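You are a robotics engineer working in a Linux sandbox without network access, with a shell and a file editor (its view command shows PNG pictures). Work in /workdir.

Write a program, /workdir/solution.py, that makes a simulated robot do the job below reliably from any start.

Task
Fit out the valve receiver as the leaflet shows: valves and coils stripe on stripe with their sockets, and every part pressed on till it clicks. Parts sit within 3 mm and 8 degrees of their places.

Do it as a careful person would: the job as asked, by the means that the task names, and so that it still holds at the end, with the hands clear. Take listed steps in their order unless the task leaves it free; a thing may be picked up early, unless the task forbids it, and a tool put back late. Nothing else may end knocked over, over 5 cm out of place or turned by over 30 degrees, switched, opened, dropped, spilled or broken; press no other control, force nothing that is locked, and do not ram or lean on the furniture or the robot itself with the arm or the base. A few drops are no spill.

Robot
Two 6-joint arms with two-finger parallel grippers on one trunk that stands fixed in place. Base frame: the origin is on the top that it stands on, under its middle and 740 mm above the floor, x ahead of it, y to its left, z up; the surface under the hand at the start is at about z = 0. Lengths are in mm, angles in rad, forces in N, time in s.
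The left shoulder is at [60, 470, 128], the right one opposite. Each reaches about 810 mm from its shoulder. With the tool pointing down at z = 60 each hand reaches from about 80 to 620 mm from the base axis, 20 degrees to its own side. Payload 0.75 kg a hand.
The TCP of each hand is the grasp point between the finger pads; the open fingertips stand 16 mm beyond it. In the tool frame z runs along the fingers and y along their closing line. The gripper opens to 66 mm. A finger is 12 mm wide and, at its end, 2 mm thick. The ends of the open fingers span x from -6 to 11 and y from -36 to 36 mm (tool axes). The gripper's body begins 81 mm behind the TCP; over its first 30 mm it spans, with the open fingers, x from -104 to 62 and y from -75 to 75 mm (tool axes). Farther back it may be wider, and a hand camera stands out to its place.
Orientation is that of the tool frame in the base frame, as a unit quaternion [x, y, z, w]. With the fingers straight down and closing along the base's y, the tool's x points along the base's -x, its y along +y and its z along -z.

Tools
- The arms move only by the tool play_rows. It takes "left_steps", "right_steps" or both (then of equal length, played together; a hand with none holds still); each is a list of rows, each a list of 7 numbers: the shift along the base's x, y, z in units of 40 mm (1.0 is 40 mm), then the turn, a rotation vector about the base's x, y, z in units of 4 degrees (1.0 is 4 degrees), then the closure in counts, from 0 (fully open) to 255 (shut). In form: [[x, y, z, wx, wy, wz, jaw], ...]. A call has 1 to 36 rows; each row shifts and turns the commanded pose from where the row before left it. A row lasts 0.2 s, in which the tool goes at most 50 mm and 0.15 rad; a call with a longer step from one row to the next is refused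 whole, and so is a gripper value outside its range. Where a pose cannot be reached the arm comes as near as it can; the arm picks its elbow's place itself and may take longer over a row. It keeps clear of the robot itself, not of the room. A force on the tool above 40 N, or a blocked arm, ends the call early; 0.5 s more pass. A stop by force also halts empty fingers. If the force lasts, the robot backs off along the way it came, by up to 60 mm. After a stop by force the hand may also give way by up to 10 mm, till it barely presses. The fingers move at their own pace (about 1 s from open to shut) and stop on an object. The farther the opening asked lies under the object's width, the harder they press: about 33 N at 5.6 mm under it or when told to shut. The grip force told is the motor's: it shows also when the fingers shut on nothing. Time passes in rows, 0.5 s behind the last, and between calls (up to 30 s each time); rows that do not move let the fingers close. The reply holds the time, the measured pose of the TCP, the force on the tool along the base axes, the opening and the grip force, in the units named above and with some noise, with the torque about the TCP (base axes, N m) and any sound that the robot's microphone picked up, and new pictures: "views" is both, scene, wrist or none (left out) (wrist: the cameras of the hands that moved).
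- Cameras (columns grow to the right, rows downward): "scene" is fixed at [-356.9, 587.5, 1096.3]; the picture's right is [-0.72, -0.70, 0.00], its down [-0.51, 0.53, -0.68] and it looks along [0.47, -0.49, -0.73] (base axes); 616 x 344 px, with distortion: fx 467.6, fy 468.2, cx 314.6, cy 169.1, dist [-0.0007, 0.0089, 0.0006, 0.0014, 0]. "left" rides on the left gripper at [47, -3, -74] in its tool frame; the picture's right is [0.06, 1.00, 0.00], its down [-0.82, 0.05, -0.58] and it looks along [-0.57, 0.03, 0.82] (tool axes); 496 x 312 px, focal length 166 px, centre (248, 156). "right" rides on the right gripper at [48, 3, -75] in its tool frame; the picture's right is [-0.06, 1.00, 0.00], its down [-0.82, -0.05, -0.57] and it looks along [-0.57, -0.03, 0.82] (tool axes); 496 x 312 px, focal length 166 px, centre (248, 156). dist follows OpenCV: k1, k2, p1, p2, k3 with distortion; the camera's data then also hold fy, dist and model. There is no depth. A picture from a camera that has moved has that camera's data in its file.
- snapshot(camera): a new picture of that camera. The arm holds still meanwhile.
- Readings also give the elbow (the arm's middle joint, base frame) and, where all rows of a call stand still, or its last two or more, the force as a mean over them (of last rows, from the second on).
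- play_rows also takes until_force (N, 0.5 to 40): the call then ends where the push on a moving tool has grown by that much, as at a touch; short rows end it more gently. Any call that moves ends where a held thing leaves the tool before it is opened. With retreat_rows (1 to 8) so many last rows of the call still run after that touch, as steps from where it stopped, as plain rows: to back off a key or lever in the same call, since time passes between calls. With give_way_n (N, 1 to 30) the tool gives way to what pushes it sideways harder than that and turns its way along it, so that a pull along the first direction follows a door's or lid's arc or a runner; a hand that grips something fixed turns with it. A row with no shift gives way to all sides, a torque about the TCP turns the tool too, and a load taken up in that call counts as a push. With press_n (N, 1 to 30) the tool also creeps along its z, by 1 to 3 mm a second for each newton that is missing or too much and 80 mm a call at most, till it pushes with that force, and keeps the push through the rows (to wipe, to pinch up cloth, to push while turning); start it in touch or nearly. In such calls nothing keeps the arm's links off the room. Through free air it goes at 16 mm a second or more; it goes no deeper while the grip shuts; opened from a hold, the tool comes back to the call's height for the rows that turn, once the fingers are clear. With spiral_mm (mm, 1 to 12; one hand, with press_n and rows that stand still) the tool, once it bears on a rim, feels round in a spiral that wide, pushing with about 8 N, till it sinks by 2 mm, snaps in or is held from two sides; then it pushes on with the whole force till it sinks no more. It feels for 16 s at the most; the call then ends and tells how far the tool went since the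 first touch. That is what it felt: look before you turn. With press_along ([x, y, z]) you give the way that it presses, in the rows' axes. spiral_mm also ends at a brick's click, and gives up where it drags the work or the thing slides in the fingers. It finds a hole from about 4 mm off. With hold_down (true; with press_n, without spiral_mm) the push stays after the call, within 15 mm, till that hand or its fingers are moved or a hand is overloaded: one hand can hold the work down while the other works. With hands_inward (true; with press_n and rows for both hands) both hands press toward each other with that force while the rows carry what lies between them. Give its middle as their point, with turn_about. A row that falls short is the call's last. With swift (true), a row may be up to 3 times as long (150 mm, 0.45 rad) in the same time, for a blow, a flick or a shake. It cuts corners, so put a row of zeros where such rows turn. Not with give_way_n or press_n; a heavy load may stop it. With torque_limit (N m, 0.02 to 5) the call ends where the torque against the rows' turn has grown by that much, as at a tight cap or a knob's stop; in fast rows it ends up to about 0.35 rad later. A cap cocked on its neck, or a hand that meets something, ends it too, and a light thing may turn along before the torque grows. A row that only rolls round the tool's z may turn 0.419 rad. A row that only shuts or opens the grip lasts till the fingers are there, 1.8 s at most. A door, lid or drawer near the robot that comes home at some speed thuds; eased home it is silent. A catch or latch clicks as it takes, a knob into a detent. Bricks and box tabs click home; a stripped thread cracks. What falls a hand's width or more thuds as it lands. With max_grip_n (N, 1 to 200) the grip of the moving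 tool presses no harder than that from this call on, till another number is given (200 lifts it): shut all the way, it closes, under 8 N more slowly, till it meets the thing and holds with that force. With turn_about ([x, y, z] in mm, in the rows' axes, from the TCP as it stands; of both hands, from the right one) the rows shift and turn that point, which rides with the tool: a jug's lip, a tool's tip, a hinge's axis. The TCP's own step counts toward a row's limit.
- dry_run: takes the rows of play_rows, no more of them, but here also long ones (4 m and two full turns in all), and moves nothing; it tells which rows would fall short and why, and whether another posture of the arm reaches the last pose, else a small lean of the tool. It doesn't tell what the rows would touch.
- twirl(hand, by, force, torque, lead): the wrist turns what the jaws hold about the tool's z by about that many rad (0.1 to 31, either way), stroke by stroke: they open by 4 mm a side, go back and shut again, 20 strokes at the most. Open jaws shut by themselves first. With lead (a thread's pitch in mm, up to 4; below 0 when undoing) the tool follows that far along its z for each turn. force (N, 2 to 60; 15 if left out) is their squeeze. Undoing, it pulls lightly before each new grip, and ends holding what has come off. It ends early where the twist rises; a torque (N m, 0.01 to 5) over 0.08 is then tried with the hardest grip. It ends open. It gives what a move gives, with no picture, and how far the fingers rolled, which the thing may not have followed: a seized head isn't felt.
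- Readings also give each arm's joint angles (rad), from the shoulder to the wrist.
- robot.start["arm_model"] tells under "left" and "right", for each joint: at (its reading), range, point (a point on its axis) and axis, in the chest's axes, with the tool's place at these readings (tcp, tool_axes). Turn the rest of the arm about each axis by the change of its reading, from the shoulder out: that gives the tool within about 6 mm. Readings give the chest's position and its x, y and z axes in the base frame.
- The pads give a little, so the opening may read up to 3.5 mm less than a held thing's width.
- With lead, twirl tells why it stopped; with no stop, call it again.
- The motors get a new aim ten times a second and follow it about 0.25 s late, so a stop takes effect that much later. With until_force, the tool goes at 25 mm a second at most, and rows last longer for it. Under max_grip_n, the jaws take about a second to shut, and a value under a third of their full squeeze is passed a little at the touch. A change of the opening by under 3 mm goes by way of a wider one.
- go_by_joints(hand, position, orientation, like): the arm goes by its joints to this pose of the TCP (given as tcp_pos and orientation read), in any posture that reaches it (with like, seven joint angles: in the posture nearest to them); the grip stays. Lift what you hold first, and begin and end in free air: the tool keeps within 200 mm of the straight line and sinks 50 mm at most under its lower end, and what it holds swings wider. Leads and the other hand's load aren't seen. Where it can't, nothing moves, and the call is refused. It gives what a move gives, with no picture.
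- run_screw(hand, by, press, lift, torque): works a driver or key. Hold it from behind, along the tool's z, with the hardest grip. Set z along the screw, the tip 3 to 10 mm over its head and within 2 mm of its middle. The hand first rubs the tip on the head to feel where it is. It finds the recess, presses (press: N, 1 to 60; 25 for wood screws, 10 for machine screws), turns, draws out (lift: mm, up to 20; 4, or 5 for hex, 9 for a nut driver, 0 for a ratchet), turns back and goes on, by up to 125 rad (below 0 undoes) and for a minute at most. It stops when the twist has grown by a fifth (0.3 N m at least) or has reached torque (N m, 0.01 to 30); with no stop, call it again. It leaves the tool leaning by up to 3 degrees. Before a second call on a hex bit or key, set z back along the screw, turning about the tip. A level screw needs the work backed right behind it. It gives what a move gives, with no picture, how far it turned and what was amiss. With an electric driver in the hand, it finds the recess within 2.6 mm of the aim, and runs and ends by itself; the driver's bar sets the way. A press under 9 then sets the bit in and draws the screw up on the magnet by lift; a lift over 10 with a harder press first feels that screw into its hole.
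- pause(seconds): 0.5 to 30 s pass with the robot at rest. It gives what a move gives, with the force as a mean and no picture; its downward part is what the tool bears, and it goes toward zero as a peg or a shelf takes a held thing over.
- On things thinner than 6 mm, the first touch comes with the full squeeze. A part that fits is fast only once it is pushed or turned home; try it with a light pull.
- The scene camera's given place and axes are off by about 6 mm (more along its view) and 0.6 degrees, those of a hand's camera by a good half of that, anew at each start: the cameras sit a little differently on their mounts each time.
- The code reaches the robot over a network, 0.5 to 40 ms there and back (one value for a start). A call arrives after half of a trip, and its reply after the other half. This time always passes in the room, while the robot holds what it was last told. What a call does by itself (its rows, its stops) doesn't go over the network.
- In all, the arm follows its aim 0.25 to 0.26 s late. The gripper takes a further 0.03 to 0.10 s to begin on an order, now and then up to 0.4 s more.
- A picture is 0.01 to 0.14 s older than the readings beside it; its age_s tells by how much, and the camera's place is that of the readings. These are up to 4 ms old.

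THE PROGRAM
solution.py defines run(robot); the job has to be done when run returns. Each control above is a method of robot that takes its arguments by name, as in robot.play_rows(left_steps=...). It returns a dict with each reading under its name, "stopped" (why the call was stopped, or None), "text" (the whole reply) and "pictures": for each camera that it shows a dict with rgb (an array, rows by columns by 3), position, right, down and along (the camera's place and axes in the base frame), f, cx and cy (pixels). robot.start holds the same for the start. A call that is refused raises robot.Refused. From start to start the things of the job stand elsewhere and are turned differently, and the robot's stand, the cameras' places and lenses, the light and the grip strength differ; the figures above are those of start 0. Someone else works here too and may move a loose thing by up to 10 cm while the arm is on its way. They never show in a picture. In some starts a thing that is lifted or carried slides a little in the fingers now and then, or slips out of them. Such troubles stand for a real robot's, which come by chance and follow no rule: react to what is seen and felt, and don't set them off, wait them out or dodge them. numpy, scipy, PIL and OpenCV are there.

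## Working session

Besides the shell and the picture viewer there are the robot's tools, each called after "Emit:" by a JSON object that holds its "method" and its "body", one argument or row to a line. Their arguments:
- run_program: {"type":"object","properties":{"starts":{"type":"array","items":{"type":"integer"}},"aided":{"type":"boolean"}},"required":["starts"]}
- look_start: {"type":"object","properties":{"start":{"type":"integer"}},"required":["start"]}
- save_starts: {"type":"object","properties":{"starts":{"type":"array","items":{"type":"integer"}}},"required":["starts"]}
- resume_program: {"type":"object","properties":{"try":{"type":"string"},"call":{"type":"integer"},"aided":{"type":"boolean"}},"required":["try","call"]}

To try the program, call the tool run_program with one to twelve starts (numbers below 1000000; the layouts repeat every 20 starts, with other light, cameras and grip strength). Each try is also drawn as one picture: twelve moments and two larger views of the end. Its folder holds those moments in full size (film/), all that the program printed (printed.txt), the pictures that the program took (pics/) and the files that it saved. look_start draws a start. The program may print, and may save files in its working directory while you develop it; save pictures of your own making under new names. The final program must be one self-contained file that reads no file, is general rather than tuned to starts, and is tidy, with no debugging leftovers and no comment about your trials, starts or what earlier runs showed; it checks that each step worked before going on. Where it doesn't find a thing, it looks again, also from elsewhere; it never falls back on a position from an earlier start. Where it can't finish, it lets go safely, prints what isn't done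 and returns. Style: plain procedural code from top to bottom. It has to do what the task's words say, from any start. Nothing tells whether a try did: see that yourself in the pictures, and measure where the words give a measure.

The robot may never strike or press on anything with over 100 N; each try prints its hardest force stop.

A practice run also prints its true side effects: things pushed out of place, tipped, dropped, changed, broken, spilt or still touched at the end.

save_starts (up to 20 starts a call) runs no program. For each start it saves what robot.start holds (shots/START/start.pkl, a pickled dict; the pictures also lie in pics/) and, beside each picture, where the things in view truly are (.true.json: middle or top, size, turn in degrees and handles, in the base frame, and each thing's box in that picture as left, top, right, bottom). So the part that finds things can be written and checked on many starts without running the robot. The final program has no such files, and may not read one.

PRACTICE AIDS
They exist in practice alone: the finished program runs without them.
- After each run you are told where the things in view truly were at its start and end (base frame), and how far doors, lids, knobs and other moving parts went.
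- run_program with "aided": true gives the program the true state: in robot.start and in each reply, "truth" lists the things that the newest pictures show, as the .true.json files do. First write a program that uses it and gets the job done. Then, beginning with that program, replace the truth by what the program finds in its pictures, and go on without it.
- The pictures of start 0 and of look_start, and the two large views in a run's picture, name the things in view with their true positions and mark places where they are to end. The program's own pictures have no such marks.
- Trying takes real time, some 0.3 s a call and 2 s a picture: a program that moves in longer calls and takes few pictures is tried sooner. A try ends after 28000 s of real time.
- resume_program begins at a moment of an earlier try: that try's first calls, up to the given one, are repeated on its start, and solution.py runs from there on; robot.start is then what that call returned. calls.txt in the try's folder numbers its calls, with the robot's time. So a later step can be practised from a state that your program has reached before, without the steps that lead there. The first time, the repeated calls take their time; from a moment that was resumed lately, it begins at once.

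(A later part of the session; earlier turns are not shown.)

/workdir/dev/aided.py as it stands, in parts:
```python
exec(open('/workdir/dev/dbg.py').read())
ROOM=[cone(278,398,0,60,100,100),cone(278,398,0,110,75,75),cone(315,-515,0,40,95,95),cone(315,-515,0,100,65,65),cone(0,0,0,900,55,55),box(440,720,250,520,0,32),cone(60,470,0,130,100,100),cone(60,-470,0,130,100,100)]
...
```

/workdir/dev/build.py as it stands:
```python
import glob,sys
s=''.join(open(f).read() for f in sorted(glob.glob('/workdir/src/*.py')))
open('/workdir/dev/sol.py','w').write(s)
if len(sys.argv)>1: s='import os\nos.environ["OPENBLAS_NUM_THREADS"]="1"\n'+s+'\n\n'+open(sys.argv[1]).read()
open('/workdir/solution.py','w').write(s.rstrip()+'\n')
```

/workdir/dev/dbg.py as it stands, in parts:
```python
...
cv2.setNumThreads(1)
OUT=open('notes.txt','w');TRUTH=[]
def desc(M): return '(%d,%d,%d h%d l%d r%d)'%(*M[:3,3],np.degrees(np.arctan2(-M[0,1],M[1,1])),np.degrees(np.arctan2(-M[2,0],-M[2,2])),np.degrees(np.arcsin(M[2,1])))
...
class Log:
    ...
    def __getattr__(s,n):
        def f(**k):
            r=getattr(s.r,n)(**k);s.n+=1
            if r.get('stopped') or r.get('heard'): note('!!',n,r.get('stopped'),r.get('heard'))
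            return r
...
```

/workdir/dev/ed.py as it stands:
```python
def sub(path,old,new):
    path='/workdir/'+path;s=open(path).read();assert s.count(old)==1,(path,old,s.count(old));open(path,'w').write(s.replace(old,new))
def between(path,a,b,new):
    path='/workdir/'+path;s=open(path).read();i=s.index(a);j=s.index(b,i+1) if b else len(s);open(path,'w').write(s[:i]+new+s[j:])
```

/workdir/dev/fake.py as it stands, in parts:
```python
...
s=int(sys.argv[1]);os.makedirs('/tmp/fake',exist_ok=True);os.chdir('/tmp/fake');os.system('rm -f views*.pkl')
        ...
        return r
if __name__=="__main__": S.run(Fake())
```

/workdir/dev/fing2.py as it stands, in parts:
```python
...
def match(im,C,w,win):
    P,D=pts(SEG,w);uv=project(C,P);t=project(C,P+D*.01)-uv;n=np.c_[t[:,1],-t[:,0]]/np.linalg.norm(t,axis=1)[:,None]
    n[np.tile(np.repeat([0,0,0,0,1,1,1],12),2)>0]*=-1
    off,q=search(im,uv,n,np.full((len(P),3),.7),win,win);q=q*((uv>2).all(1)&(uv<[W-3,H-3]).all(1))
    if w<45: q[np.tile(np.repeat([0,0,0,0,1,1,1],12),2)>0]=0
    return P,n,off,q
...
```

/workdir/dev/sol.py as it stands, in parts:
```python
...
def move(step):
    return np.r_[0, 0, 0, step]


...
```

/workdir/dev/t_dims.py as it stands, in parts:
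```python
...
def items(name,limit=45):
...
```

```bash
cd /workdir/dev; python3 - <<'E'
from ed import *
sub('dev/dbg.py',"""            r=getattr(s.r,n)(**k);s.n+=1
""","""            if s.n>LIMIT: raise RuntimeError('call limit')
            r=getattr(s.r,n)(**k);s.n+=1
            pickle.dump((s.n,n,sys._getframe(1).f_back.f_back.f_code.co_name,{a:np.float32(b) for a,b in k.items() if a!='camera'},{a:b for a,b in r.items() if a not in('pictures','text','truth')}),CALLS);CALLS.flush()
""")
sub('dev/dbg.py',"OUT=open('notes.txt','w');TRUTH=[]","OUT=open('notes.txt','w');CALLS=open('replies.pkl','wb');LIMIT=1400")
E
cd ..; python3 dev/build.py dev/dbg.py
```

```text
(no output)
```

Emit:
{"method": "run_program", "body": {
  "starts": [40,41,42,43,44,45],
  "aided": true
}}

```text
start 40: the program ran to its end; ended at 1597 s after 826 calls; force stops 0; side effects: none; picture: runs/017_start40/film.png
truly, at the start (base frame, mm): small valve middle [541.0, 170.0, 21.0], turned -74.0 degrees; small valve middle [228.0, -11.0, 24.0], turned -87.0 degrees; tall valve middle [420.0, -369.0, 24.0], turned 71.0 degrees; black metal valve middle [176.0, -260.0, 42.0], turned 109.0 degrees; red coil middle [419.0, -251.0, 25.0], turned -31.0 degrees; green coil middle [514.0, -135.0, 24.0], turned 57.0 degrees; blue crystal middle [250.0, -278.0, 14.0], turned -48.0 degrees; yellow crystal middle [559.0, -398.0, 5.0], turned -17.0 degrees; screening can middle [292.0, 202.0, 56.0], turned 109.0 degrees; fluted knob middle [235.0, 78.0, 20.0], turned 1.0 degrees; screening can middle [162.0, 135.0, 20.0], turned 98.0 degrees; fluted knob middle [504.0, 44.0, 20.0], turned -80.0 degrees; receiver chassis middle [374.0, -64.0, 65.0], turned -90.0 degrees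; green t-shirt middle [329.0, -518.0, 42.0], its own corners (two of the hem, then the upper outer ends) [[293.0, -397.0, 2.0], [195.0, -551.0, 11.0], [266.0, -576.0, 11.0], [343.0, -464.0, 1.0]], the middle of its top edge [277.0, -623.0, 8.0], 12% lying open; blue work board middle [374.0, -64.0, 13.0], turned -90.0 degrees; orange t-shirt middle [278.0, 398.0, 51.0], its own corners (two of the hem, then the upper outer ends) [[279.0, 484.0, 1.0], [250.0, 446.0, 2.0], [187.0, 320.0, 1.0], [207.0, 464.0, 1.0]], the middle of its top edge [241.0, 344.0, 77.0], 11% lying open
truly, at the end (base frame, mm): tall valve middle [372.0, -50.0, 117.0], turned -89.0 degrees; black metal valve middle [366.0, -120.0, 103.0], turned -89.0 degrees; red coil middle [432.0, -12.0, 101.0], turned -90.0 degrees; green coil middle [374.0, 20.0, 101.0], turned -90.0 degrees; blue crystal middle [312.0, -24.0, 81.0], turned 88.0 degrees; yellow crystal middle [312.0, -80.0, 81.0], turned -90.0 degrees; screening can middle [432.0, 52.0, 106.0], turned -116.0 degrees; fluted knob middle [316.0, -164.0, 76.0], turned -32.0 degrees; screening can middle [432.0, -76.0, 106.0], turned -37.0 degrees; fluted knob middle [316.0, 48.0, 76.0], turned -128.0 degrees; orange t-shirt middle [278.0, 398.0, 51.0], its own corners (two of the hem, then the upper outer ends) [[279.0, 484.0, 1.0], [250.0, 446.0, 2.0], [187.0, 320.0, 1.0], [207.0, 464.0, 1.0]], the middle of its top edge [241.0, 344.0, 77.0], 11% lying open; green t-shirt middle [330.0, -517.0, 41.0], its own corners (two of the hem, then the upper outer ends) [[293.0, -397.0, 2.0], [195.0, -550.0, 11.0], [266.0, -575.0, 11.0], [343.0, -464.0, 1.0]], the middle of its top edge [277.0, -623.0, 8.0], 12% lying open; folded blue t-shirt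 middle [582.0, 387.0, 29.0], turned -89.0 degrees; folded blue t-shirt middle [588.0, 394.0, 10.0], turned -91.0 degrees; receiver chassis middle [374.0, -64.0, 65.0], turned -90.0 degrees
Every part is pressed home.
real 1554 cpu 233 calls 826 views 227 seated 12

start 41: the program ran to its end; ended at 1767 s after 989 calls; force stops 0; side effects: none; picture: runs/017_start41/film.png
truly, at the start (base frame, mm): small valve middle [254.0, 83.0, 24.0], turned -163.0 degrees; small valve middle [282.0, 146.0, 24.0], turned -111.0 degrees; tall valve middle [419.0, -324.0, 29.0], turned 42.0 degrees; black metal valve middle [233.0, -111.0, 24.0], turned -130.0 degrees; red coil middle [474.0, -382.0, 40.0], turned -101.0 degrees; green coil middle [195.0, -249.0, 40.0], turned -41.0 degrees; blue crystal middle [504.0, -21.0, 14.0], turned -68.0 degrees; yellow crystal middle [183.0, -316.0, 5.0], turned -11.0 degrees; screening can middle [347.0, 158.0, 56.0], turned 175.0 degrees; fluted knob middle [151.0, -67.0, 11.0], turned -149.0 degrees; screening can middle [127.0, 180.0, 47.0], turned 157.0 degrees; fluted knob middle [501.0, 37.0, 20.0], turned 146.0 degrees; receiver chassis middle [374.0, -64.0, 65.0], turned -90.0 degrees; blue work board middle [374.0, -64.0, 13.0], turned -90.0 degrees; orange t-shirt middle [278.0, 398.0, 51.0], its own corners (two of the hem, then the upper outer ends) [[279.0, 484.0, 1.0], [250.0, 446.0, 2.0], [187.0, 320.0, 1.0], [207.0, 464.0, 1.0]], the middle of its top edge [241.0, 344.0, 77.0], 11% lying open; receiver leaflet middle [652.0, -91.0, 133.0], turned -89.0 degrees
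truly, at the end (base frame, mm): tall valve middle [372.0, -51.0, 117.0], turned -90.0 degrees; black metal valve middle [366.0, -121.0, 103.0], turned -88.0 degrees; red coil middle [535.0, -33.0, 24.0], turned -31.0 degrees; green coil middle [373.0, 19.0, 101.0], turned -90.0 degrees; blue crystal middle [504.0, -21.0, 14.0], turned -68.0 degrees; yellow crystal middle [312.0, -81.0, 81.0], turned -89.0 degrees; screening can middle [431.0, 51.0, 106.0], turned -156.0 degrees; fluted knob middle [315.0, 47.0, 76.0], turned -125.0 degrees; screening can middle [431.0, -77.0, 106.0], turned 111.0 degrees; fluted knob middle [316.0, -165.0, 76.0], turned -52.0 degrees; orange t-shirt middle [278.0, 398.0, 51.0], its own corners (two of the hem, then the upper outer ends) [[279.0, 484.0, 1.0], [250.0, 446.0, 2.0], [187.0, 320.0, 1.0], [207.0, 464.0, 1.0]], the middle of its top edge [241.0, 344.0, 77.0], 11% lying open; green t-shirt middle [329.0, -518.0, 42.0], its own corners (two of the hem, then the upper outer ends) [[293.0, -397.0, 2.0], [195.0, -551.0, 11.0], [265.0, -576.0, 11.0], [343.0, -464.0, 1.0]], the middle of its top edge [277.0, -623.0, 8.0], 12% lying open; grey caddy middle [319.0, 688.0, 21.0], turned -90.0 degrees; folded blue t-shirt middle [582.0, 387.0, 29.0], turned -89.0 degrees; folded blue t-shirt middle [588.0, 394.0, 10.0], turned -91.0 degrees; receiver chassis middle [374.0, -65.0, 65.0], turned -90.0 degrees
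Not fitted: red coil, blue crystal
real 1689 cpu 200 calls 989 views 240 seated 10

start 42: the program ran to its end; ended at 1801 s after 995 calls; force stops 0; side effects: none; picture: runs/017_start42/film.png
truly, at the start (base frame, mm): small valve middle [305.0, 188.0, 24.0], turned 71.0 degrees; small valve middle [227.0, 119.0, 24.0], turned 104.0 degrees; tall valve middle [512.0, -55.0, 30.0], turned 97.0 degrees; black metal valve middle [176.0, -136.0, 42.0], turned -115.0 degrees; red coil middle [236.0, -180.0, 24.0], turned -88.0 degrees; green coil middle [420.0, -402.0, 16.0], turned 15.0 degrees; blue crystal middle [247.0, -80.0, 14.0], turned -46.0 degrees; yellow crystal middle [535.0, -301.0, 20.0], turned 95.0 degrees; screening can middle [472.0, 191.0, 56.0], turned -90.0 degrees; fluted knob middle [230.0, 54.0, 20.0], turned 1.0 degrees; screening can middle [406.0, 127.0, 56.0], turned 66.0 degrees; fluted knob middle [197.0, 221.0, 15.0], turned 13.0 degrees; receiver chassis middle [374.0, -64.0, 65.0], turned -90.0 degrees; blue work board middle [374.0, -64.0, 13.0], turned -90.0 degrees; orange t-shirt middle [278.0, 398.0, 51.0], its own corners (two of the hem, then the upper outer ends) [[279.0, 484.0, 1.0], [250.0, 446.0, 2.0], [187.0, 320.0, 1.0], [207.0, 464.0, 1.0]], the middle of its top edge [241.0, 344.0, 77.0], 11% lying open; receiver leaflet middle [656.0, -56.0, 133.0], turned -89.0 degrees
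truly, at the end (base frame, mm): tall valve middle [370.0, 191.0, 67.0], turned -118.0 degrees; black metal valve middle [366.0, -120.0, 103.0], turned -89.0 degrees; red coil middle [432.0, -12.0, 101.0], turned -90.0 degrees; green coil middle [374.0, 20.0, 101.0], turned -90.0 degrees; blue crystal middle [312.0, -24.0, 81.0], turned -92.0 degrees; yellow crystal middle [312.0, -80.0, 81.0], turned 90.0 degrees; screening can middle [432.0, 52.0, 106.0], turned 0.0 degrees; fluted knob middle [316.0, 48.0, 76.0], turned 4.0 degrees; screening can middle [432.0, -75.0, 106.0], turned -39.0 degrees; fluted knob middle [316.0, -164.0, 76.0], turned -97.0 degrees; orange t-shirt middle [278.0, 398.0, 51.0], its own corners (two of the hem, then the upper outer ends) [[279.0, 484.0, 1.0], [250.0, 446.0, 2.0], [187.0, 320.0, 1.0], [207.0, 464.0, 1.0]], the middle of its top edge [241.0, 344.0, 77.0], 11% lying open; green t-shirt middle [332.0, -517.0, 38.0], its own corners (two of the hem, then the upper outer ends) [[293.0, -397.0, 2.0], [194.0, -550.0, 11.0], [266.0, -574.0, 12.0], [340.0, -465.0, 1.0]], the middle of its top edge [277.0, -622.0, 8.0], 13% lying open; grey caddy middle [319.0, 688.0, 21.0], turned -90.0 degrees; folded blue t-shirt middle [582.0, 387.0, 29.0], turned -89.0 degrees; folded blue t-shirt middle [588.0, 394.0, 10.0], turned -91.0 degrees; receiver chassis middle [374.0, -64.0, 65.0], turned -90.0 degrees
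Not fitted: tall valve
real 1769 cpu 223 calls 995 views 247 seated 11

start 43: the program ran to its end; ended at 2909 s after 1401 calls; force stops 4, the hardest at 40 N; side effects: none; picture: runs/017_start43/film.png
truly, at the start (base frame, mm): small valve middle [267.0, 129.0, 24.0], turned -82.0 degrees; small valve middle [204.0, -5.0, 21.0], turned 79.0 degrees; tall valve middle [237.0, -411.0, 22.0], turned 115.0 degrees; black metal valve middle [496.0, -404.0, 42.0], turned 119.0 degrees; red coil middle [480.0, -252.0, 52.0], turned 154.0 degrees; green coil middle [327.0, -324.0, 25.0], turned 29.0 degrees; blue crystal middle [192.0, -119.0, 5.0], turned 179.0 degrees; screening can middle [508.0, 53.0, 56.0], turned 168.0 degrees; fluted knob middle [85.0, 167.0, 11.0], turned 66.0 degrees; screening can middle [515.0, -119.0, 56.0], turned 148.0 degrees; fluted knob middle [553.0, 176.0, 11.0], turned -96.0 degrees; receiver chassis middle [374.0, -64.0, 65.0], turned -90.0 degrees; blue work board middle [374.0, -64.0, 13.0], turned -90.0 degrees; green t-shirt middle [328.0, -518.0, 42.0], its own corners (two of the hem, then the upper outer ends) [[291.0, -397.0, 3.0], [195.0, -551.0, 11.0], [265.0, -576.0, 11.0], [342.0, -465.0, 1.0]], the middle of its top edge [277.0, -623.0, 8.0], 12% lying open; receiver leaflet middle [666.0, -81.0, 133.0], turned -91.0 degrees; orange t-shirt middle [278.0, 398.0, 51.0], its own corners (two of the hem, then the upper outer ends) [[279.0, 484.0, 1.0], [250.0, 446.0, 2.0], [187.0, 320.0, 1.0], [208.0, 464.0, 1.0]], the middle of its top edge [241.0, 344.0, 77.0], 11% lying open
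truly, at the end (base frame, mm): tall valve middle [122.0, -346.0, 21.0], turned -90.0 degrees; black metal valve middle [462.0, -189.0, 37.0], turned -2.0 degrees; red coil middle [325.0, -365.0, 16.0], turned 59.0 degrees; green coil middle [475.0, -316.0, 40.0], turned 103.0 degrees; blue crystal middle [189.0, -119.0, 5.0], turned 178.0 degrees; screening can middle [413.0, 102.0, 133.0], turned -98.0 degrees; fluted knob middle [85.0, 167.0, 11.0], turned 66.0 degrees; screening can middle [437.0, -23.0, 125.0], turned 167.0 degrees; fluted knob middle [553.0, 176.0, 11.0], turned -96.0 degrees; green t-shirt middle [330.0, -517.0, 41.0], its own corners (two of the hem, then the upper outer ends) [[290.0, -396.0, 2.0], [194.0, -550.0, 11.0], [266.0, -575.0, 11.0], [342.0, -465.0, 1.0]], the middle of its top edge [277.0, -623.0, 8.0], 12% lying open; orange t-shirt middle [278.0, 398.0, 51.0], its own corners (two of the hem, then the upper outer ends) [[279.0, 484.0, 1.0], [250.0, 446.0, 2.0], [187.0, 320.0, 1.0], [208.0, 464.0, 1.0]], the middle of its top edge [241.0, 344.0, 77.0], 11% lying open; grey caddy middle [319.0, 688.0, 21.0], turned -90.0 degrees; folded blue t-shirt middle [582.0, 386.0, 32.0], turned -89.0 degrees; folded blue t-shirt middle [590.0, 395.0, 10.0], turned -92.0 degrees
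^^^^^^^^^^^^^^^^^^^^^^^^^^^^^^^
  File "solution.py", line 485, in play
    return take_reply(robot.play_rows(**{hand.side + "_steps": rows}, **options))
                      ~~~~~~~~~~~~~~~^^^^^^^^^^^^^^^^^^^^^^^^^^^^^^^^^^^^^^^^^^^
  File "solution.py", line 2146, in f
    if s.n>LIMIT: raise RuntimeError('call limit')
                  ^^^^^^^^^^^^^^^^^^^^^^^^^^^^^^^^
RuntimeError: call limit

real 2861 cpu 450 calls 1401 views 446 seated 4

start 44: the program ran to its end; ended at 2699 s after 1401 calls; force stops 1, the hardest at 48 N; side effects: none; picture: runs/017_start44/film.png
truly, at the start (base frame, mm): small valve middle [233.0, 54.0, 24.0], turned 134.0 degrees; small valve middle [211.0, 121.0, 23.0], turned -105.0 degrees; tall valve middle [284.0, -348.0, 30.0], turned -162.0 degrees; black metal valve middle [526.0, -50.0, 24.0], turned -26.0 degrees; red coil middle [512.0, -383.0, 40.0], turned 18.0 degrees; green coil middle [219.0, -268.0, 25.0], turned -58.0 degrees; blue crystal middle [228.0, -20.0, 14.0], turned 99.0 degrees; yellow crystal middle [247.0, -92.0, 14.0], turned 148.0 degrees; screening can middle [496.0, 174.0, 56.0], turned -73.0 degrees; fluted knob middle [160.0, -77.0, 11.0], turned -72.0 degrees; screening can middle [512.0, 45.0, 56.0], turned 179.0 degrees; fluted knob middle [206.0, 207.0, 16.0], turned 144.0 degrees; receiver chassis middle [374.0, -64.0, 65.0], turned -90.0 degrees; blue work board middle [374.0, -64.0, 13.0], turned -90.0 degrees; green t-shirt middle [328.0, -518.0, 42.0], its own corners (two of the hem, then the upper outer ends) [[292.0, -397.0, 2.0], [195.0, -551.0, 11.0], [265.0, -576.0, 11.0], [342.0, -465.0, 1.0]], the middle of its top edge [277.0, -623.0, 8.0], 12%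 lying open; orange t-shirt middle [278.0, 398.0, 51.0], its own corners (two of the hem, then the upper outer ends) [[279.0, 484.0, 1.0], [250.0, 446.0, 2.0], [187.0, 320.0, 1.0], [208.0, 464.0, 1.0]], the middle of its top edge [241.0, 344.0, 77.0], 11% lying open
truly, at the end (base frame, mm): tall valve middle [372.0, -51.0, 117.0], turned -89.0 degrees; black metal valve middle [369.0, -317.0, 53.0], turned 20.0 degrees; red coil middle [431.0, -13.0, 101.0], turned -89.0 degrees; green coil middle [373.0, 19.0, 101.0], turned -88.0 degrees; blue crystal middle [228.0, -21.0, 14.0], turned 99.0 degrees; yellow crystal middle [311.0, -81.0, 81.0], turned 90.0 degrees; screening can middle [431.0, 51.0, 106.0], turned -87.0 degrees; fluted knob middle [160.0, -77.0, 11.0], turned -72.0 degrees; screening can middle [432.0, -77.0, 106.0], turned -129.0 degrees; fluted knob middle [205.0, 206.0, 16.0], turned 145.0 degrees; receiver chassis middle [374.0, -65.0, 65.0], turned -90.0 degrees; blue work board middle [374.0, -65.0, 13.0], turned -90.0 degrees; orange t-shirt middle [278.0, 398.0, 51.0], its own corners (two of the hem, then the upper outer ends) [[279.0, 484.0, 1.0], [250.0, 446.0, 2.0], [187.0, 320.0, 1.0], [208.0, 464.0, 1.0]], the middle of its top edge [241.0, 344.0, 77.0], 11% lying open; grey caddy middle [319.0, 688.0, 21.0], turned -90.0 degrees; receiver leaflet middle [668.0, -89.0, 133.0], turned -89.0 degrees; folded blue t-shirt middle [583.0, 387.0, 29.0], turned -89.0 degrees
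urn play(hand, rows, **options)
  File "solution.py", line 485, in play
    return take_reply(robot.play_rows(**{hand.side + "_steps": rows}, **options))
                      ~~~~~~~~~~~~~~~^^^^^^^^^^^^^^^^^^^^^^^^^^^^^^^^^^^^^^^^^^^
  File "solution.py", line 2146, in f
    if s.n>LIMIT: raise RuntimeError('call limit')
                  ^^^^^^^^^^^^^^^^^^^^^^^^^^^^^^^^
RuntimeError: call limit

real 2454 cpu 338 calls 1401 views 374 seated 6

start 45: the program ran to its end; ended at 1053 s after 595 calls; force stops 0; side effects: none; picture: runs/017_start45/film.png
truly, at the start (base frame, mm): small valve middle [255.0, 199.0, 24.0], turned -117.0 degrees; small valve middle [517.0, 62.0, 24.0], turned 95.0 degrees; tall valve middle [318.0, -303.0, 29.0], turned -12.0 degrees; black metal valve middle [184.0, -230.0, 42.0], turned 125.0 degrees; red coil middle [197.0, -54.0, 40.0], turned -178.0 degrees; green coil middle [522.0, -207.0, 24.0], turned -116.0 degrees; yellow crystal middle [180.0, -150.0, 5.0], turned -90.0 degrees; screening can middle [434.0, 186.0, 56.0], turned 57.0 degrees; fluted knob middle [359.0, 280.0, 11.0], turned 86.0 degrees; screening can middle [163.0, 176.0, 47.0], turned 143.0 degrees; fluted knob middle [525.0, 171.0, 20.0], turned -112.0 degrees; receiver chassis middle [374.0, -64.0, 65.0], turned -90.0 degrees; blue work board middle [374.0, -64.0, 13.0], turned -90.0 degrees; receiver leaflet middle [659.0, -64.0, 133.0], turned -90.0 degrees; orange t-shirt middle [278.0, 398.0, 51.0], its own corners (two of the hem, then the upper outer ends) [[279.0, 484.0, 1.0], [250.0, 446.0, 2.0], [187.0, 320.0, 1.0], [208.0, 464.0, 1.0]], the middle of its top edge [241.0, 344.0, 77.0], 11% lying open; green t-shirt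 middle [328.0, -518.0, 42.0], its own corners (two of the hem, then the upper outer ends) [[292.0, -397.0, 2.0], [195.0, -551.0, 11.0], [265.0, -576.0, 11.0], [342.0, -465.0, 1.0]], the middle of its top edge [277.0, -623.0, 8.0], 12% lying open
truly, at the end (base frame, mm): tall valve middle [372.0, -50.0, 117.0], turned -90.0 degrees; black metal valve middle [366.0, -120.0, 103.0], turned -88.0 degrees; red coil middle [432.0, -12.0, 101.0], turned -89.0 degrees; green coil middle [374.0, 20.0, 101.0], turned -89.0 degrees; blue crystal middle [312.0, -24.0, 81.0], turned -90.0 degrees; yellow crystal middle [312.0, -80.0, 81.0], turned -89.0 degrees; screening can middle [432.0, 52.0, 106.0], turned 68.0 degrees; fluted knob middle [316.0, -164.0, 76.0], turned -5.0 degrees; screening can middle [432.0, -76.0, 106.0], turned 112.0 degrees; fluted knob middle [316.0, 48.0, 76.0], turned -158.0 degrees; orange t-shirt middle [278.0, 398.0, 51.0], its own corners (two of the hem, then the upper outer ends) [[279.0, 484.0, 1.0], [250.0, 446.0, 2.0], [187.0, 320.0, 1.0], [208.0, 464.0, 1.0]], the middle of its top edge [241.0, 344.0, 77.0], 11% lying open; green t-shirt middle [328.0, -518.0, 42.0], its own corners (two of the hem, then the upper outer ends) [[292.0, -397.0, 2.0], [195.0, -551.0, 11.0], [265.0, -576.0, 11.0], [342.0, -465.0, 1.0]], the middle of its top edge [277.0, -623.0, 8.0], 12% lying open; grey caddy middle [319.0, 688.0, 21.0], turned -90.0 degrees; folded blue t-shirt middle [583.0, 387.0, 29.0], turned -89.0 degrees; folded blue t-shirt middle [588.0, 393.0, 10.0], turned -91.0 degrees; receiver chassis middle [374.0, -64.0, 65.0], turned -90.0 degrees
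Every part is pressed home.
real 972 cpu 121 calls 595 views 141 seated 12
```

```bash
cd /workdir; sed -n '1,125p' runs/017_start45/notes.txt | cut -c1-170
```

```text
3 11 meet left 0.47 (355,48,213 h-101 l2 r0)
6 26 meet left 0.53 (306,7,246 h66 l-23 r0)
9 33 meet right 0.49 (367,27,211 h-81 l-21 r0)
12 45 meet right 0.43 (372,-46,211 h157 l-16 r0)
51 108 picked [[screening can [445.2 188.6 55.7] 0.94 1.00] [black metal valve [198.2 -232.7 44.3] 0.87 1.00] [screening can [173.3 175.8 47.2] 0.86 1.00] [tall valve [33
51 108 early
51 108 choice small valve 30.02 left (529,63,30 h5 l14 r0) 40.60
53 135 promise 0.80
53 135 seen [-1.5 -0.0 -0.3] [0.2 -1.2 0.6] stripe 0.00 355.00 0.53
55 136 promise 0.74
55 136 seen [0.0 1.0 0.2] [-0.0 0.2 -0.6] stripe 0.00 356.00 0.53
55 136 pick open 60.00 pose [488.4 61.3 25.0] [0.99 0.09 -0.05]
56 139 swoop [2.4 0.9 1.7] [0.2 0.1 -0.1] 1.30
57 141 swoop [-0.3 0.3 1.2] [0.4 0.3 -0.1] 0.60
58 142 lower [-1.6 -0.5 -1.1] -1.20
59 143 shut 27.20 expected 28
61 144    true held [-0.5 -2.0 0.6] 95.00 90
61 144 share 0.69 0.69
61 144 grip 0.00 27.20 [39.0 0.0 -4.8] [-0.96 0.01 0.29] stripe 0.00 356.00
61 144 target 27.31 False [197.0 55.0 15.0] [-0.71 -0.71 0.00]
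63 150    true held [1.3 -2.1 -3.3] -45.00 90
63 150 share 0.69 0.69
63 150 grip 0.12 27.20 [39.2 -0.1 -5.1] [-0.96 0.01 0.29] stripe 0.00 357.00
63 150 line up (169,27,21 h-135 l17 r0) True
64 152 swoop [-0.2 -0.4 10.7] [-0.1 0.0 0.5] 1.60
65 154 lower [-0.1 -0.7 6.6] -0.30
66 155 lower [-0.4 -1.2 2.5] 6.10
67 156 lower [-0.3 -1.9 2.7] 9.30
67 156 down [-0.3 -1.9 2.7] [-0.5 0.1 0.7] 9.30
69 159 STEP 0 small valve
69 159 choice small valve 19.46 right (156,12,21 h-135 l-7 r0) 50.76
73 174 promise 0.82
73 174 seen [-0.5 -2.5 3.3] [1.3 -1.3 1.1] stripe 0.00 357.00 0.53
75 175 promise 0.80
75 175 seen [-0.1 0.1 0.3] [0.2 -0.2 0.2] stripe 0.00 357.00 0.53
75 175 pick open 46.00 pose [196.1 50.7 18.6] [-0.69 -0.72 -0.04]
76 177 swoop [-2.6 0.6 7.2] [-0.2 -0.1 0.5] 2.50
77 179 swoop [1.2 1.4 2.8] [0.2 -0.1 -0.2] 1.90
78 180 lower [1.0 0.6 -0.0] 0.40
79 182 shut 25.70 expected 28
81 183    true held [0.5 -0.0 -2.3] -44.00 91
81 183 share 0.64 0.64
81 183 grip 0.12 25.70 [55.1 -0.0 13.1] [-0.99 0.00 -0.14] stripe 0.00 356.00
81 183 target 20.12 False [488.9 -316.0 9.3] [0.00 0.00 1.00]
83 190    true held [0.5 3.0 0.1] -167.00 1
83 190 share 0.53 0.53
83 190 grip 0.40 25.70 [54.6 -0.3 15.1] [-0.99 0.00 -0.16] stripe 0.00 355.00
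83 190 line up (489,-321,65 h105 l80 r0) True
84 193 swoop [-4.1 2.1 4.7] [0.2 0.9 0.4] 2.00
85 195 swoop [-0.8 0.8 2.8] [0.1 -0.1 -0.0] 1.80
86 196 lower [0.5 0.2 13.6] 0.10
87 197 lower [0.4 0.1 6.6] 0.10
88 198 lower [0.6 0.0 2.0] -0.70
89 199 lower [0.4 0.3 1.6] 5.50
90 200 lower [0.6 0.3 1.4] 6.70
90 200 down [0.6 0.3 1.4] [0.2 -0.0 -0.0] 6.70
92 203 choice small valve 9.01 right (486,-314,86 h-30 l32 r0) 61.03
95 214 promise 0.79
95 214 seen [-0.8 1.8 2.4] [0.2 0.5 0.0] stripe 0.52 -0.20 0.53
97 216 promise 0.77
97 216 seen [-0.0 -0.3 -0.2] [-0.1 0.2 0.0] stripe 1.60 -0.34 0.53
97 216 pick open 62.00 pose [488.1 -314.5 11.5] [0.01 -0.00 1.00]
98 218 swoop [5.8 3.5 12.8] [0.7 -0.4 0.4] 1.90
99 220 swoop [-2.1 -0.0 2.7] [0.1 0.2 -0.1] 2.30
100 221 lower [-3.3 -0.8 0.2] 0.20
101 222 shut 26.10 expected 28
103 223    true held [0.2 1.6 1.1] -165.00 1
103 223 share 0.73 0.73
103 223 grip 0.00 26.10 [35.4 1.1 66.3] [-0.53 -0.02 -0.85] stripe 1.62 0.23
103 223 target 8.66 True [445.6 53.9 61.0] [0.00 0.00 1.00]
105 227    true held [1.0 1.3 -1.0] -84.00 2
105 227 share 0.60 0.60
105 227 grip 0.47 25.50 [35.5 0.3 66.2] [-0.54 -0.00 -0.84] stripe 1.38 5.20
105 227 line up (440,48,135 h40 l32 r0) True
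106 229 swoop [-1.1 1.1 8.1] [0.2 -0.2 0.5] -0.60
107 231 swoop [1.4 1.1 10.9] [0.4 -0.6 -0.3] 1.30
108 233 swoop [-2.1 0.6 6.9] [0.3 0.2 0.2] 3.00
109 235 swoop [1.6 -0.3 8.9] [0.3 -0.4 -0.3] 2.40
110 236 lower [1.4 -0.1 18.1] -0.30
111 237 lower [2.7 1.7 15.3] 4.00
112 238 lower [3.9 2.9 15.1] 7.10
113 240 rub [-0.9 -0.8 10.1] [0.6 -0.9 -0.1] -1.10
114 242 rub [-0.6 -1.0 6.3] [0.5 -0.7 -0.3] -0.60
115 242 !! play_rows None snap
115 244 push [-0.1 0.7 1.3] [1.7 -0.6 -1.6] 2.10 [snap]
118 247 promise 0.74
118 247 left [-1.2 -1.4 1.3] [-0.1 0.2 0.0]
118 247 STEP 1 small valve
118 247 choice small valve 26.62 left (276,194,30 h153 l-9 r0) 21.76
121 258 promise 0.81
121 258 seen [0.5 0.6 0.5] [0.1 0.2 0.4] stripe 0.00 5.00 0.43
123 260 promise 0.83
123 260 seen [-0.2 -0.2 -0.2] [0.1 0.2 -0.2] stripe 0.00 4.00 0.43
123 260 pick open 62.00 pose [301.7 181.7 25.3] [-0.89 0.45 -0.02]
124 262 swoop [1.5 2.3 9.3] [0.0 -0.1 0.3] 2.80
125 264 swoop [-0.8 -1.0 1.9] [-0.2 -0.2 -0.1] 3.20
126 265 lower [-0.6 -0.6 -1.0] -1.20
127 266 shut 28.90 expected 30
129 267    true held [0.6 -1.9 0.3] -119.00 92
129 267 share 0.69 0.69
129 267 grip 0.00 28.90 [27.0 0.9 7.7] [-0.99 -0.02 -0.15] stripe 0.00 4.00
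129 267 target 26.65 False [139.0 -3.0 15.0] [0.71 0.71 0.00]
132 277    true held [2.1 -2.2 -3.7] 135.00 88
132 277 share 0.66 0.66
132 277 grip 0.00 28.90 [27.7 0.8 7.1] [-0.99 -0.02 -0.15] stripe 0.00 5.00
132 277 line up (159,16,17 h46 l-8 r0) True
133 279 swoop [2.7 0.6 7.9] [0.1 -0.1 0.1] 2.00
134 280 lower [1.9 -0.5 3.8] 2.40
135 281 lower [1.9 -1.1 4.0] 5.70
136 282 lower [2.0 -2.3 4.0] 9.10
136 282 down [2.0 -2.3 4.0] [-0.5 -0.1 0.1] 9.10
138 286 choice small valve 12.46 right (172,25,20 h45 l-17 r0) 35.40
141 295 promise 0.86
141 295 seen [0.0 -2.3 2.1] [-1.5 1.5 -0.2] stripe 0.00 0.00 0.43
143 296 promise 0.80
143 296 seen [0.3 -0.3 1.4] [-0.5 0.5 0.2] stripe 0.00 0.00 0.43
143 296 pick open 60.00 pose [141.3 -7.9 18.5] [0.71 0.71 -0.05]
144 299 swoop [0.4 1.2 23.9] [1.4 -0.2 0.1] 3.00
145 300 swoop [-0.6 -0.9 3.9] [0.4 0.1 -0.3] 1.70
146 302 lower [-0.5 -0.7 1.1] 0.10
147 303 lower [-0.7 -1.0 -1.8] 0.30
148 304 shut 28.70 expected 28
150 306    true held [1.9 0.7 -1.1] 135.00 91
150 306 share 0.66 0.66
150 306 grip 0.49 28.70 [40.4 0.3 16.2] [-0.95 0.00 -0.32] stripe 0.05 358.00
```

```bash
cd /workdir/dev; cat > nv.py <<'E'
# condensed notes: one line per move. usage: nv.py 017_start41 [from to]
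import sys,re,glob
def lines(run): return [l.rstrip('\n').split(' ',2) for l in open(glob.glob(f'/workdir/runs/{run}*/notes.txt')[0]) if l[0].isdigit()]
if __name__=='__main__':
  L=lines(sys.argv[1]);a,b=(map(int,sys.argv[2:4]) if len(sys.argv)>2 else(0,1e9));out=''
  for n,t,s in L:
    if not a<=int(n)<=b: continue
    w=s.split();k=w[0]
    if k=='choice': m=re.match(r'choice (.*) ([\d.]+) (left|right)',s);out+=f'\n{n} {m[1][:7]} {float(m[2]):.0f}{m[3][0]}:'
    elif k=='STEP': out+=' #'+w[1]
    elif k in('early','make'): out+=' #'+k
    elif k=='LOST': out+=f'\n{n} {s}'
    elif k=='picked': out+=f' P{n}('+' '.join(re.findall(r'\] (-?[\d.]+) [\d.]+\]',s))+')'
    elif k=='promise': out+=' '+w[1].lstrip('0') if float(w[1])<.55 else ' .'
    elif k=='pick': out+=' o'+w[2][:-3]
    elif k=='swoop': out+='s'
    elif k=='lower': out+='l'
    elif k=='rub': out+='r'
    elif k=='push': out+='p'
    elif k=='shut': out+=f' shut{float(w[1])-float(w[3]):+.0f}'
    elif k=='share': out+=' g'+w[1].lstrip('0') if float(w[1])<.45 else ' g'
    elif k=='target': out+=f' |{n} '+('FIT' if w[2]=='True' else 'ring' if w[5]=='9.3]' else 'flat' if s.endswith('1.00]') and float(w[1])<999 else 'lay')+f'{float(w[1]):.0f}'
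    elif k=='line': out+=' ' if w[-1]=='True' else ' NOTFREE'
    elif k=='down': out+=' down'
    elif k=='pulled': out+=' PULL'
    elif k=='left': out+=' left'+s[5:s.index(']')+1]
    elif k=='!!': out+='!' if s.endswith('None snap') else ' !!'+s[13:60]
  print(out)
E
python3 nv.py 017_start45; python3 nv.py 017_start40;  python3 nv.py 017_start41
```

```text
 P51(0.94 0.87 0.86 0.84 0.80 0.80 0.79 0.68 0.89 0.83 0.92 0.64) #early
51 small v 30l: . . o60ssl shut-1 g |61 lay27 g slll down #0
69 small v 19r: . . o46ssl shut-2 g |81 ring20 g sslllll down
92 small v 9r: . . o62ssl shut-2 g |103 FIT9 g sssslllrr!p . left[-1.2 -1.4 1.3] #1
118 small v 27l: . . o62ssl shut-1 g |129 lay27 g slll down
138 small v 12r: . . o60ssll shut+1 g |150 ring13 g ssllllll down
162 small v 2r: . . o62ssl shut-0 g |173 FIT3 g sssllll!l . left[2.1 -0.6 -0.5] #2
186 screeni 2l: . . o66ssl shut-4 g |197 FIT2 g ssllllllll!p . left[0.7 0.2 1.9] #3
213 screeni 1r: . . o66ssl shut-4 g |224 FIT2 g sslllllllllll!p . left[-1.2 -1.1 0.8] #4
243 red coi 9r: .
245 red coi 10l: . . o65sssl shut-1 g |257 ring20 g.35 sslllll down
268 red coi 10l: .50 .44 o65ssl shut-2 g |278 FIT10 g ssslllr!r . left[-2.8 0.8 -0.4] #5
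291 green c 27r: . . o62ss shut-2 g |301 lay25 g slll down
309 green c 11r: . . o62ssl shut-0 g |319 ring12 g slllllrrlll down
334 green c 1l: . . o65ssl shut-0 g |345 FIT1 g ssssllll!p . left[-0.4 0.2 0.5] #6
359 tall va 16r: . . o61sll shut+3 g |370 ring16 g.37 sllllll down
382 tall va 6r: .
385 tall va 3r: .32
388 LOST tall valve [488.1 -312.6 70.0] P399(0.52) P404(0.66)
404 tall va 7r: .
406 tall va 7r: . . o66ssl shut-2 g |416 FIT7 g slll!p .52 left[-0.9 -0.4 2.4] #7
426 black m 3r: .
428 black m 8r: . . o65ssl shut-2 g.12 |438 ring14 !!stopped in row 1 (right hand): the held thing l
442 LOST black metal valve [202.9 -231.0 42.1] P453(0.67)
453 black m 18r: .
455 black m 22r:
455 black m 24r: . . o44ssll shut-2 g |466 ring17 g sslllll down
478 black m 6r: .
481 black m 5r: . . o65ssl shut-2 g |491 FIT5 g ssslll!p . left[-0.3 -0.2 1.1] #8
503 yellow  5r: . . o52ssll shut-0 g |514 FIT5 g slll!p .50 left[-8.5 1.0 -0.4] #9
524 blue cr 11r: . . o54sll shut-0 g |535 FIT5 g ssll!p . left[1.9 0.1 -0.1] #10
546 fluted  0l: . . o62sssl shut-1 g |558 FIT1 g ssllll!p . left[0.4 -0.2 1.8] #11
570 fluted  7l: . . o48ssll shut-2 g |581 FIT6 g sssllll!r .00 left[0.0 0.0 0.0]
 P49(0.81 0.81 0.70 0.69 0.67 0.59 0.50 0.45 0.79 0.60 0.59 0.45) P68(0.69 0.66 0.52 0.46 0.61 0.60 0.44) P84(0.69 0.58 0.51 0.59) #early
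84 fluted  11l: . . o62ssll shut-3 g |95 flat10 g sllll down #0
104 small v 11l: . . o60ssl shut-2 g |114 ring11 g ssllllll down
126 small v 2l: .
129 small v 1l: .
131 small v 4l: .
133 small v 5l: .
136 small v 4l: . . o48ssl shut-2 g |147 FIT2 g ssslll!p . left[-1.0 0.0 1.3] #1
159 small v 14r: . . o60ssl shut-3 g |170 ring13 g.44 sslllll down
181 small v 3r: . . o48ssl shut-1 g |192 FIT2 g sll!p . left[-0.5 0.4 1.6] #2
201 screeni 2l: . . o66ssl shut-2 g |212 FIT2 g sssllllllllll!l . left[1.1 0.0 2.4] #3
231 screeni 5l:
231 screeni 6l:
231 screeni 9r: . . o66ssl shut-4 g |242 FIT7 g |243 flat11 g |244 flat12 g |245 flat12 g |246 flat12 g
249 LOST screening can [172.5 133.8 0.4] P264(0.59) P269(0.66)
269 screeni 3l: . . o66ssl shut-4 g |279 FIT3 g slllllllllll!p . left[-1.8 3.4 1.6] #4
298 red coi 24r: . . o37ssl shut-2 g |309 ring20 g.32 sllllll down
321 red coi 10r: . . o65sll shut-2 g |332 FIT11 g slllllrrr!p . left[-0.1 -0.1 0.7] #5
347 green c 34r: .50 . o65sll
355 green c 33r: .38 . o65ssl shut+2 g.31 |365 ring14 g.18 NOTFREE g.27 |368 ring14 g.19 NOTFREE g.20 |371 ring19 g.22 NOTFREE g.22 |374 ring22 g.20 NOTFREE g.21 |377 lay27 g.33 slll down
386 green c 11l: .21
389 LOST green coil [163.0 5.7 16.5] P401(0.84)
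401 green c 11l: . . o62ssl shut-2 g |411 ring11 g sslllll down
422 green c 1l: .43
425 green c 2l: .54 .46 o65ssl shut-0 g |435 FIT1 g sslll!p . left[-0.1 -0.0 -0.4] #6
447 tall va 14r: . . o62ssll shut-1 g |459 ring14 g slllll down
469 tall va 4r: .51
472 tall va 6r: .39
475 tall va 7r: .
478 tall va 7r: .27
481 LOST tall valve [377.4 -320.1 70.1] P492(0.58) P497(0.50) P507(0.49) P517(0.40) P552(0.49) P562(0.53) P568(0.54)
568 tall va 7r: .44
570 tall va 3r: .41
573 tall va 6r: .52 .52 o66ssll shut-1 g |585 FIT7 g sssslllrrr g sslll!p . left[-0.0 -1.1 3.4] #7
608 black m 7r: .
610 black m 4r: .
612 black m 7r: . . o65sll shut-2 g |623 FIT7 g ssslll!p . left[-3.3 -0.2 -0.6] #8
636 yellow  9r: . -0.23
640 LOST yellow crystal [568.1 -402.4 3.2] P652(0.60) P657(0.58)
657 yellow  4r: . . o52slll shut-0 g |668 FIT4 g sssllrrr g ssllrrr g ssllrrr g ssllrrr g sssllrrr g ssllrrr g |726 lay19 g slll down
734 yellow  2r: . . o52slll shut-0 g |745 FIT3 g sssll!p . left[-0.4 0.0 0.4] #9
756 blue cr 14r: . . o34ssl shut+1 g |767 FIT3 g slllr!r . left[-2.3 -0.0 1.4] #10
779 fluted  0l: . . o62ssl shut-3 g |790 FIT1 g sllllp!p . left[0.3 0.2 3.6] #11
803 fluted  1r: . . o48sll shut-1 g |814 FIT2 g sslll!l . left[0.1 0.0 2.7]
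 P49(0.90 0.90 0.86 0.84 0.80 0.80 0.77 0.71 0.86 0.86 0.74 0.63) #early
49 fluted  19l: . . o42 #early
54 fluted  37l: . . o37sll shut-2 g |64 flat10 g slll down #0
72 small v 38r: . . o40ssll shut-2 g |84 lay37 g NOTFREE g |87 lay36 g slll down
95 small v 19r: . . o40ssl shut-2 g |105 ring19 g slllrrr g NOTFREE g |117 ring22 g slllll down
127 small v 12r: . . o62sll shut-1 g |137 ring12 g slllll down
147 small v 3r: . . o62ssl shut-1 g |157 FIT3 g ssllllrrpp!p . left[-2.5 -2.3 0.8] #1
173 small v 32l: . . o60ssll shut-2 g |185 lay30 g NOTFREE g |188 ring1010ll
194 LOST small valve [268.4 184.9 29.2] P205(0.92)
205 small v 29r: . . o37sss shut-0 g.39 |215 ring18 g sslllrrr g NOTFREE g |228 lay29 g sll down
235 small v 15r: . . o60sll shut-2 g |245 ring16 g slllll down
255 small v 5r: . . o62ssl shut-3 g |266 FIT5 g sslll!l . left[1.6 -0.1 -0.8] #2
277 screeni 2l: . . o66ssl shut-4 g |288 FIT1 g ssslllllllllll!p . left[-1.1 1.2 0.5] #3
308 screeni 2r: . . o66ssl shut-4 g |319 FIT2 g sslllllllllll!p . left[-0.4 -0.7 -0.1] #4
338 red coi 10r: .
340 red coi 10r: .
343 red coi 10r: .
345 red coi 10r: . . o65ssl shut-0 g |355 ring18 g sllllll down
366 red coi 10r: .48
369 red coi 10r: .
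372 red coi 9r: .
375 red coi 9r: .
378 red coi 9r: . . o65sll shut-2 g |388 FIT14 g sslllpp!p !!None pop !!None pop -0.13 left[0.0 0.0 0.0]
401 LOST red coil [436.7 -13.4 101.0] P415(0.80) P421(0.77) P427(0.80)
427 LOST red coil [540.2 -33.9 21.9] P439(0.83) P445(0.83) P451(0.83)
451 LOST red coil [540.2 -33.9 21.6] P463(0.83) P469(0.83) P474(0.83) #5
474 green c 2r: .
476 green c 3r: .
478 green c 3r: . . o65ssl shut-1 g |488 FIT3 g ssslll!p . left[-0.3 -0.5 -0.1] #6
500 tall va 14r: . . o61ssll shut+3 g |511 ring12 g sllllll down
522 tall va 3r: .53
525 tall va 4r: . .51 o66ssl shut+0 g |535 FIT3 g sllll!p . left[-1.1 -1.2 2.9] #7
547 black m 15r: . . o58ssll shut-2 g |558 ring15 g slllll down
568 black m 5r: . . o65ssl shut-2 g |579 FIT5 g sllll!p . left[0.2 -0.4 -0.2] #8
590 yellow  6r: . . o32sll shut-0 g |600 FIT3 g slllrrr g sslllrrr g sslllrrr g ssllrrrppppppppp !!stopped in row 3 (right hand): the held thing l PULL
661 LOST yellow crystal [318.1 -76.9 19.4] P674(0.73)
674 yellow  2r: . . o52ssl shut-0 g |684 FIT2 g slllppppppp !!stopped in row 4 (right hand): the held thing l PULL
710 LOST yellow crystal [314.9 -77.2 19.4] P724(0.77)
724 yellow  2r: .46 . o52ssl shut-0 !!None pop g |734 FIT2 g ssllppppppp! !!stopped in row 1 (right hand): the held thing l PULL
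761 LOST yellow crystal [316.6 -75.8 19.4] P775(0.67)
775 yellow  2r: .37 . o52ssll shut-1 !!None pop g |786 FIT2 g sllllpppppp! !!stopped in row 3 (right hand): the held thing l PULL
815 LOST yellow crystal [305.3 -78.0 19.0] P828(0.75)
828 yellow  2r: .49 . o52ssll shut-0 !!None pop g |839 FIT2 g sllllppppppp !!stopped in row 4 (right hand): the held thing l PULL !!None pop
867 LOST yellow crystal [310.4 -79.5 19.4] P880(0.83)
880 yellow  2r: .53 . o52ssll! shut-1 !!None pop g |891 FIT2 g ssllpppppppp! . left[-0.1 0.2 0.1] #9
911 LOST blue crystal [508.3 -23.0 13.5] P924(0.53) P929(0.73)
929 LOST blue crystal [509.1 -22.8 12.5] P941(0.76) #10
941 fluted  0l: . . o62ssll shut-2 g |952 FIT1 g ssllllp!p . left[-0.0 0.1 3.4] #11
965 fluted  1r: . . o62ssl shut-1 g |976 FIT2 g ssllll!p . left[0.8 0.1 1.0]
```

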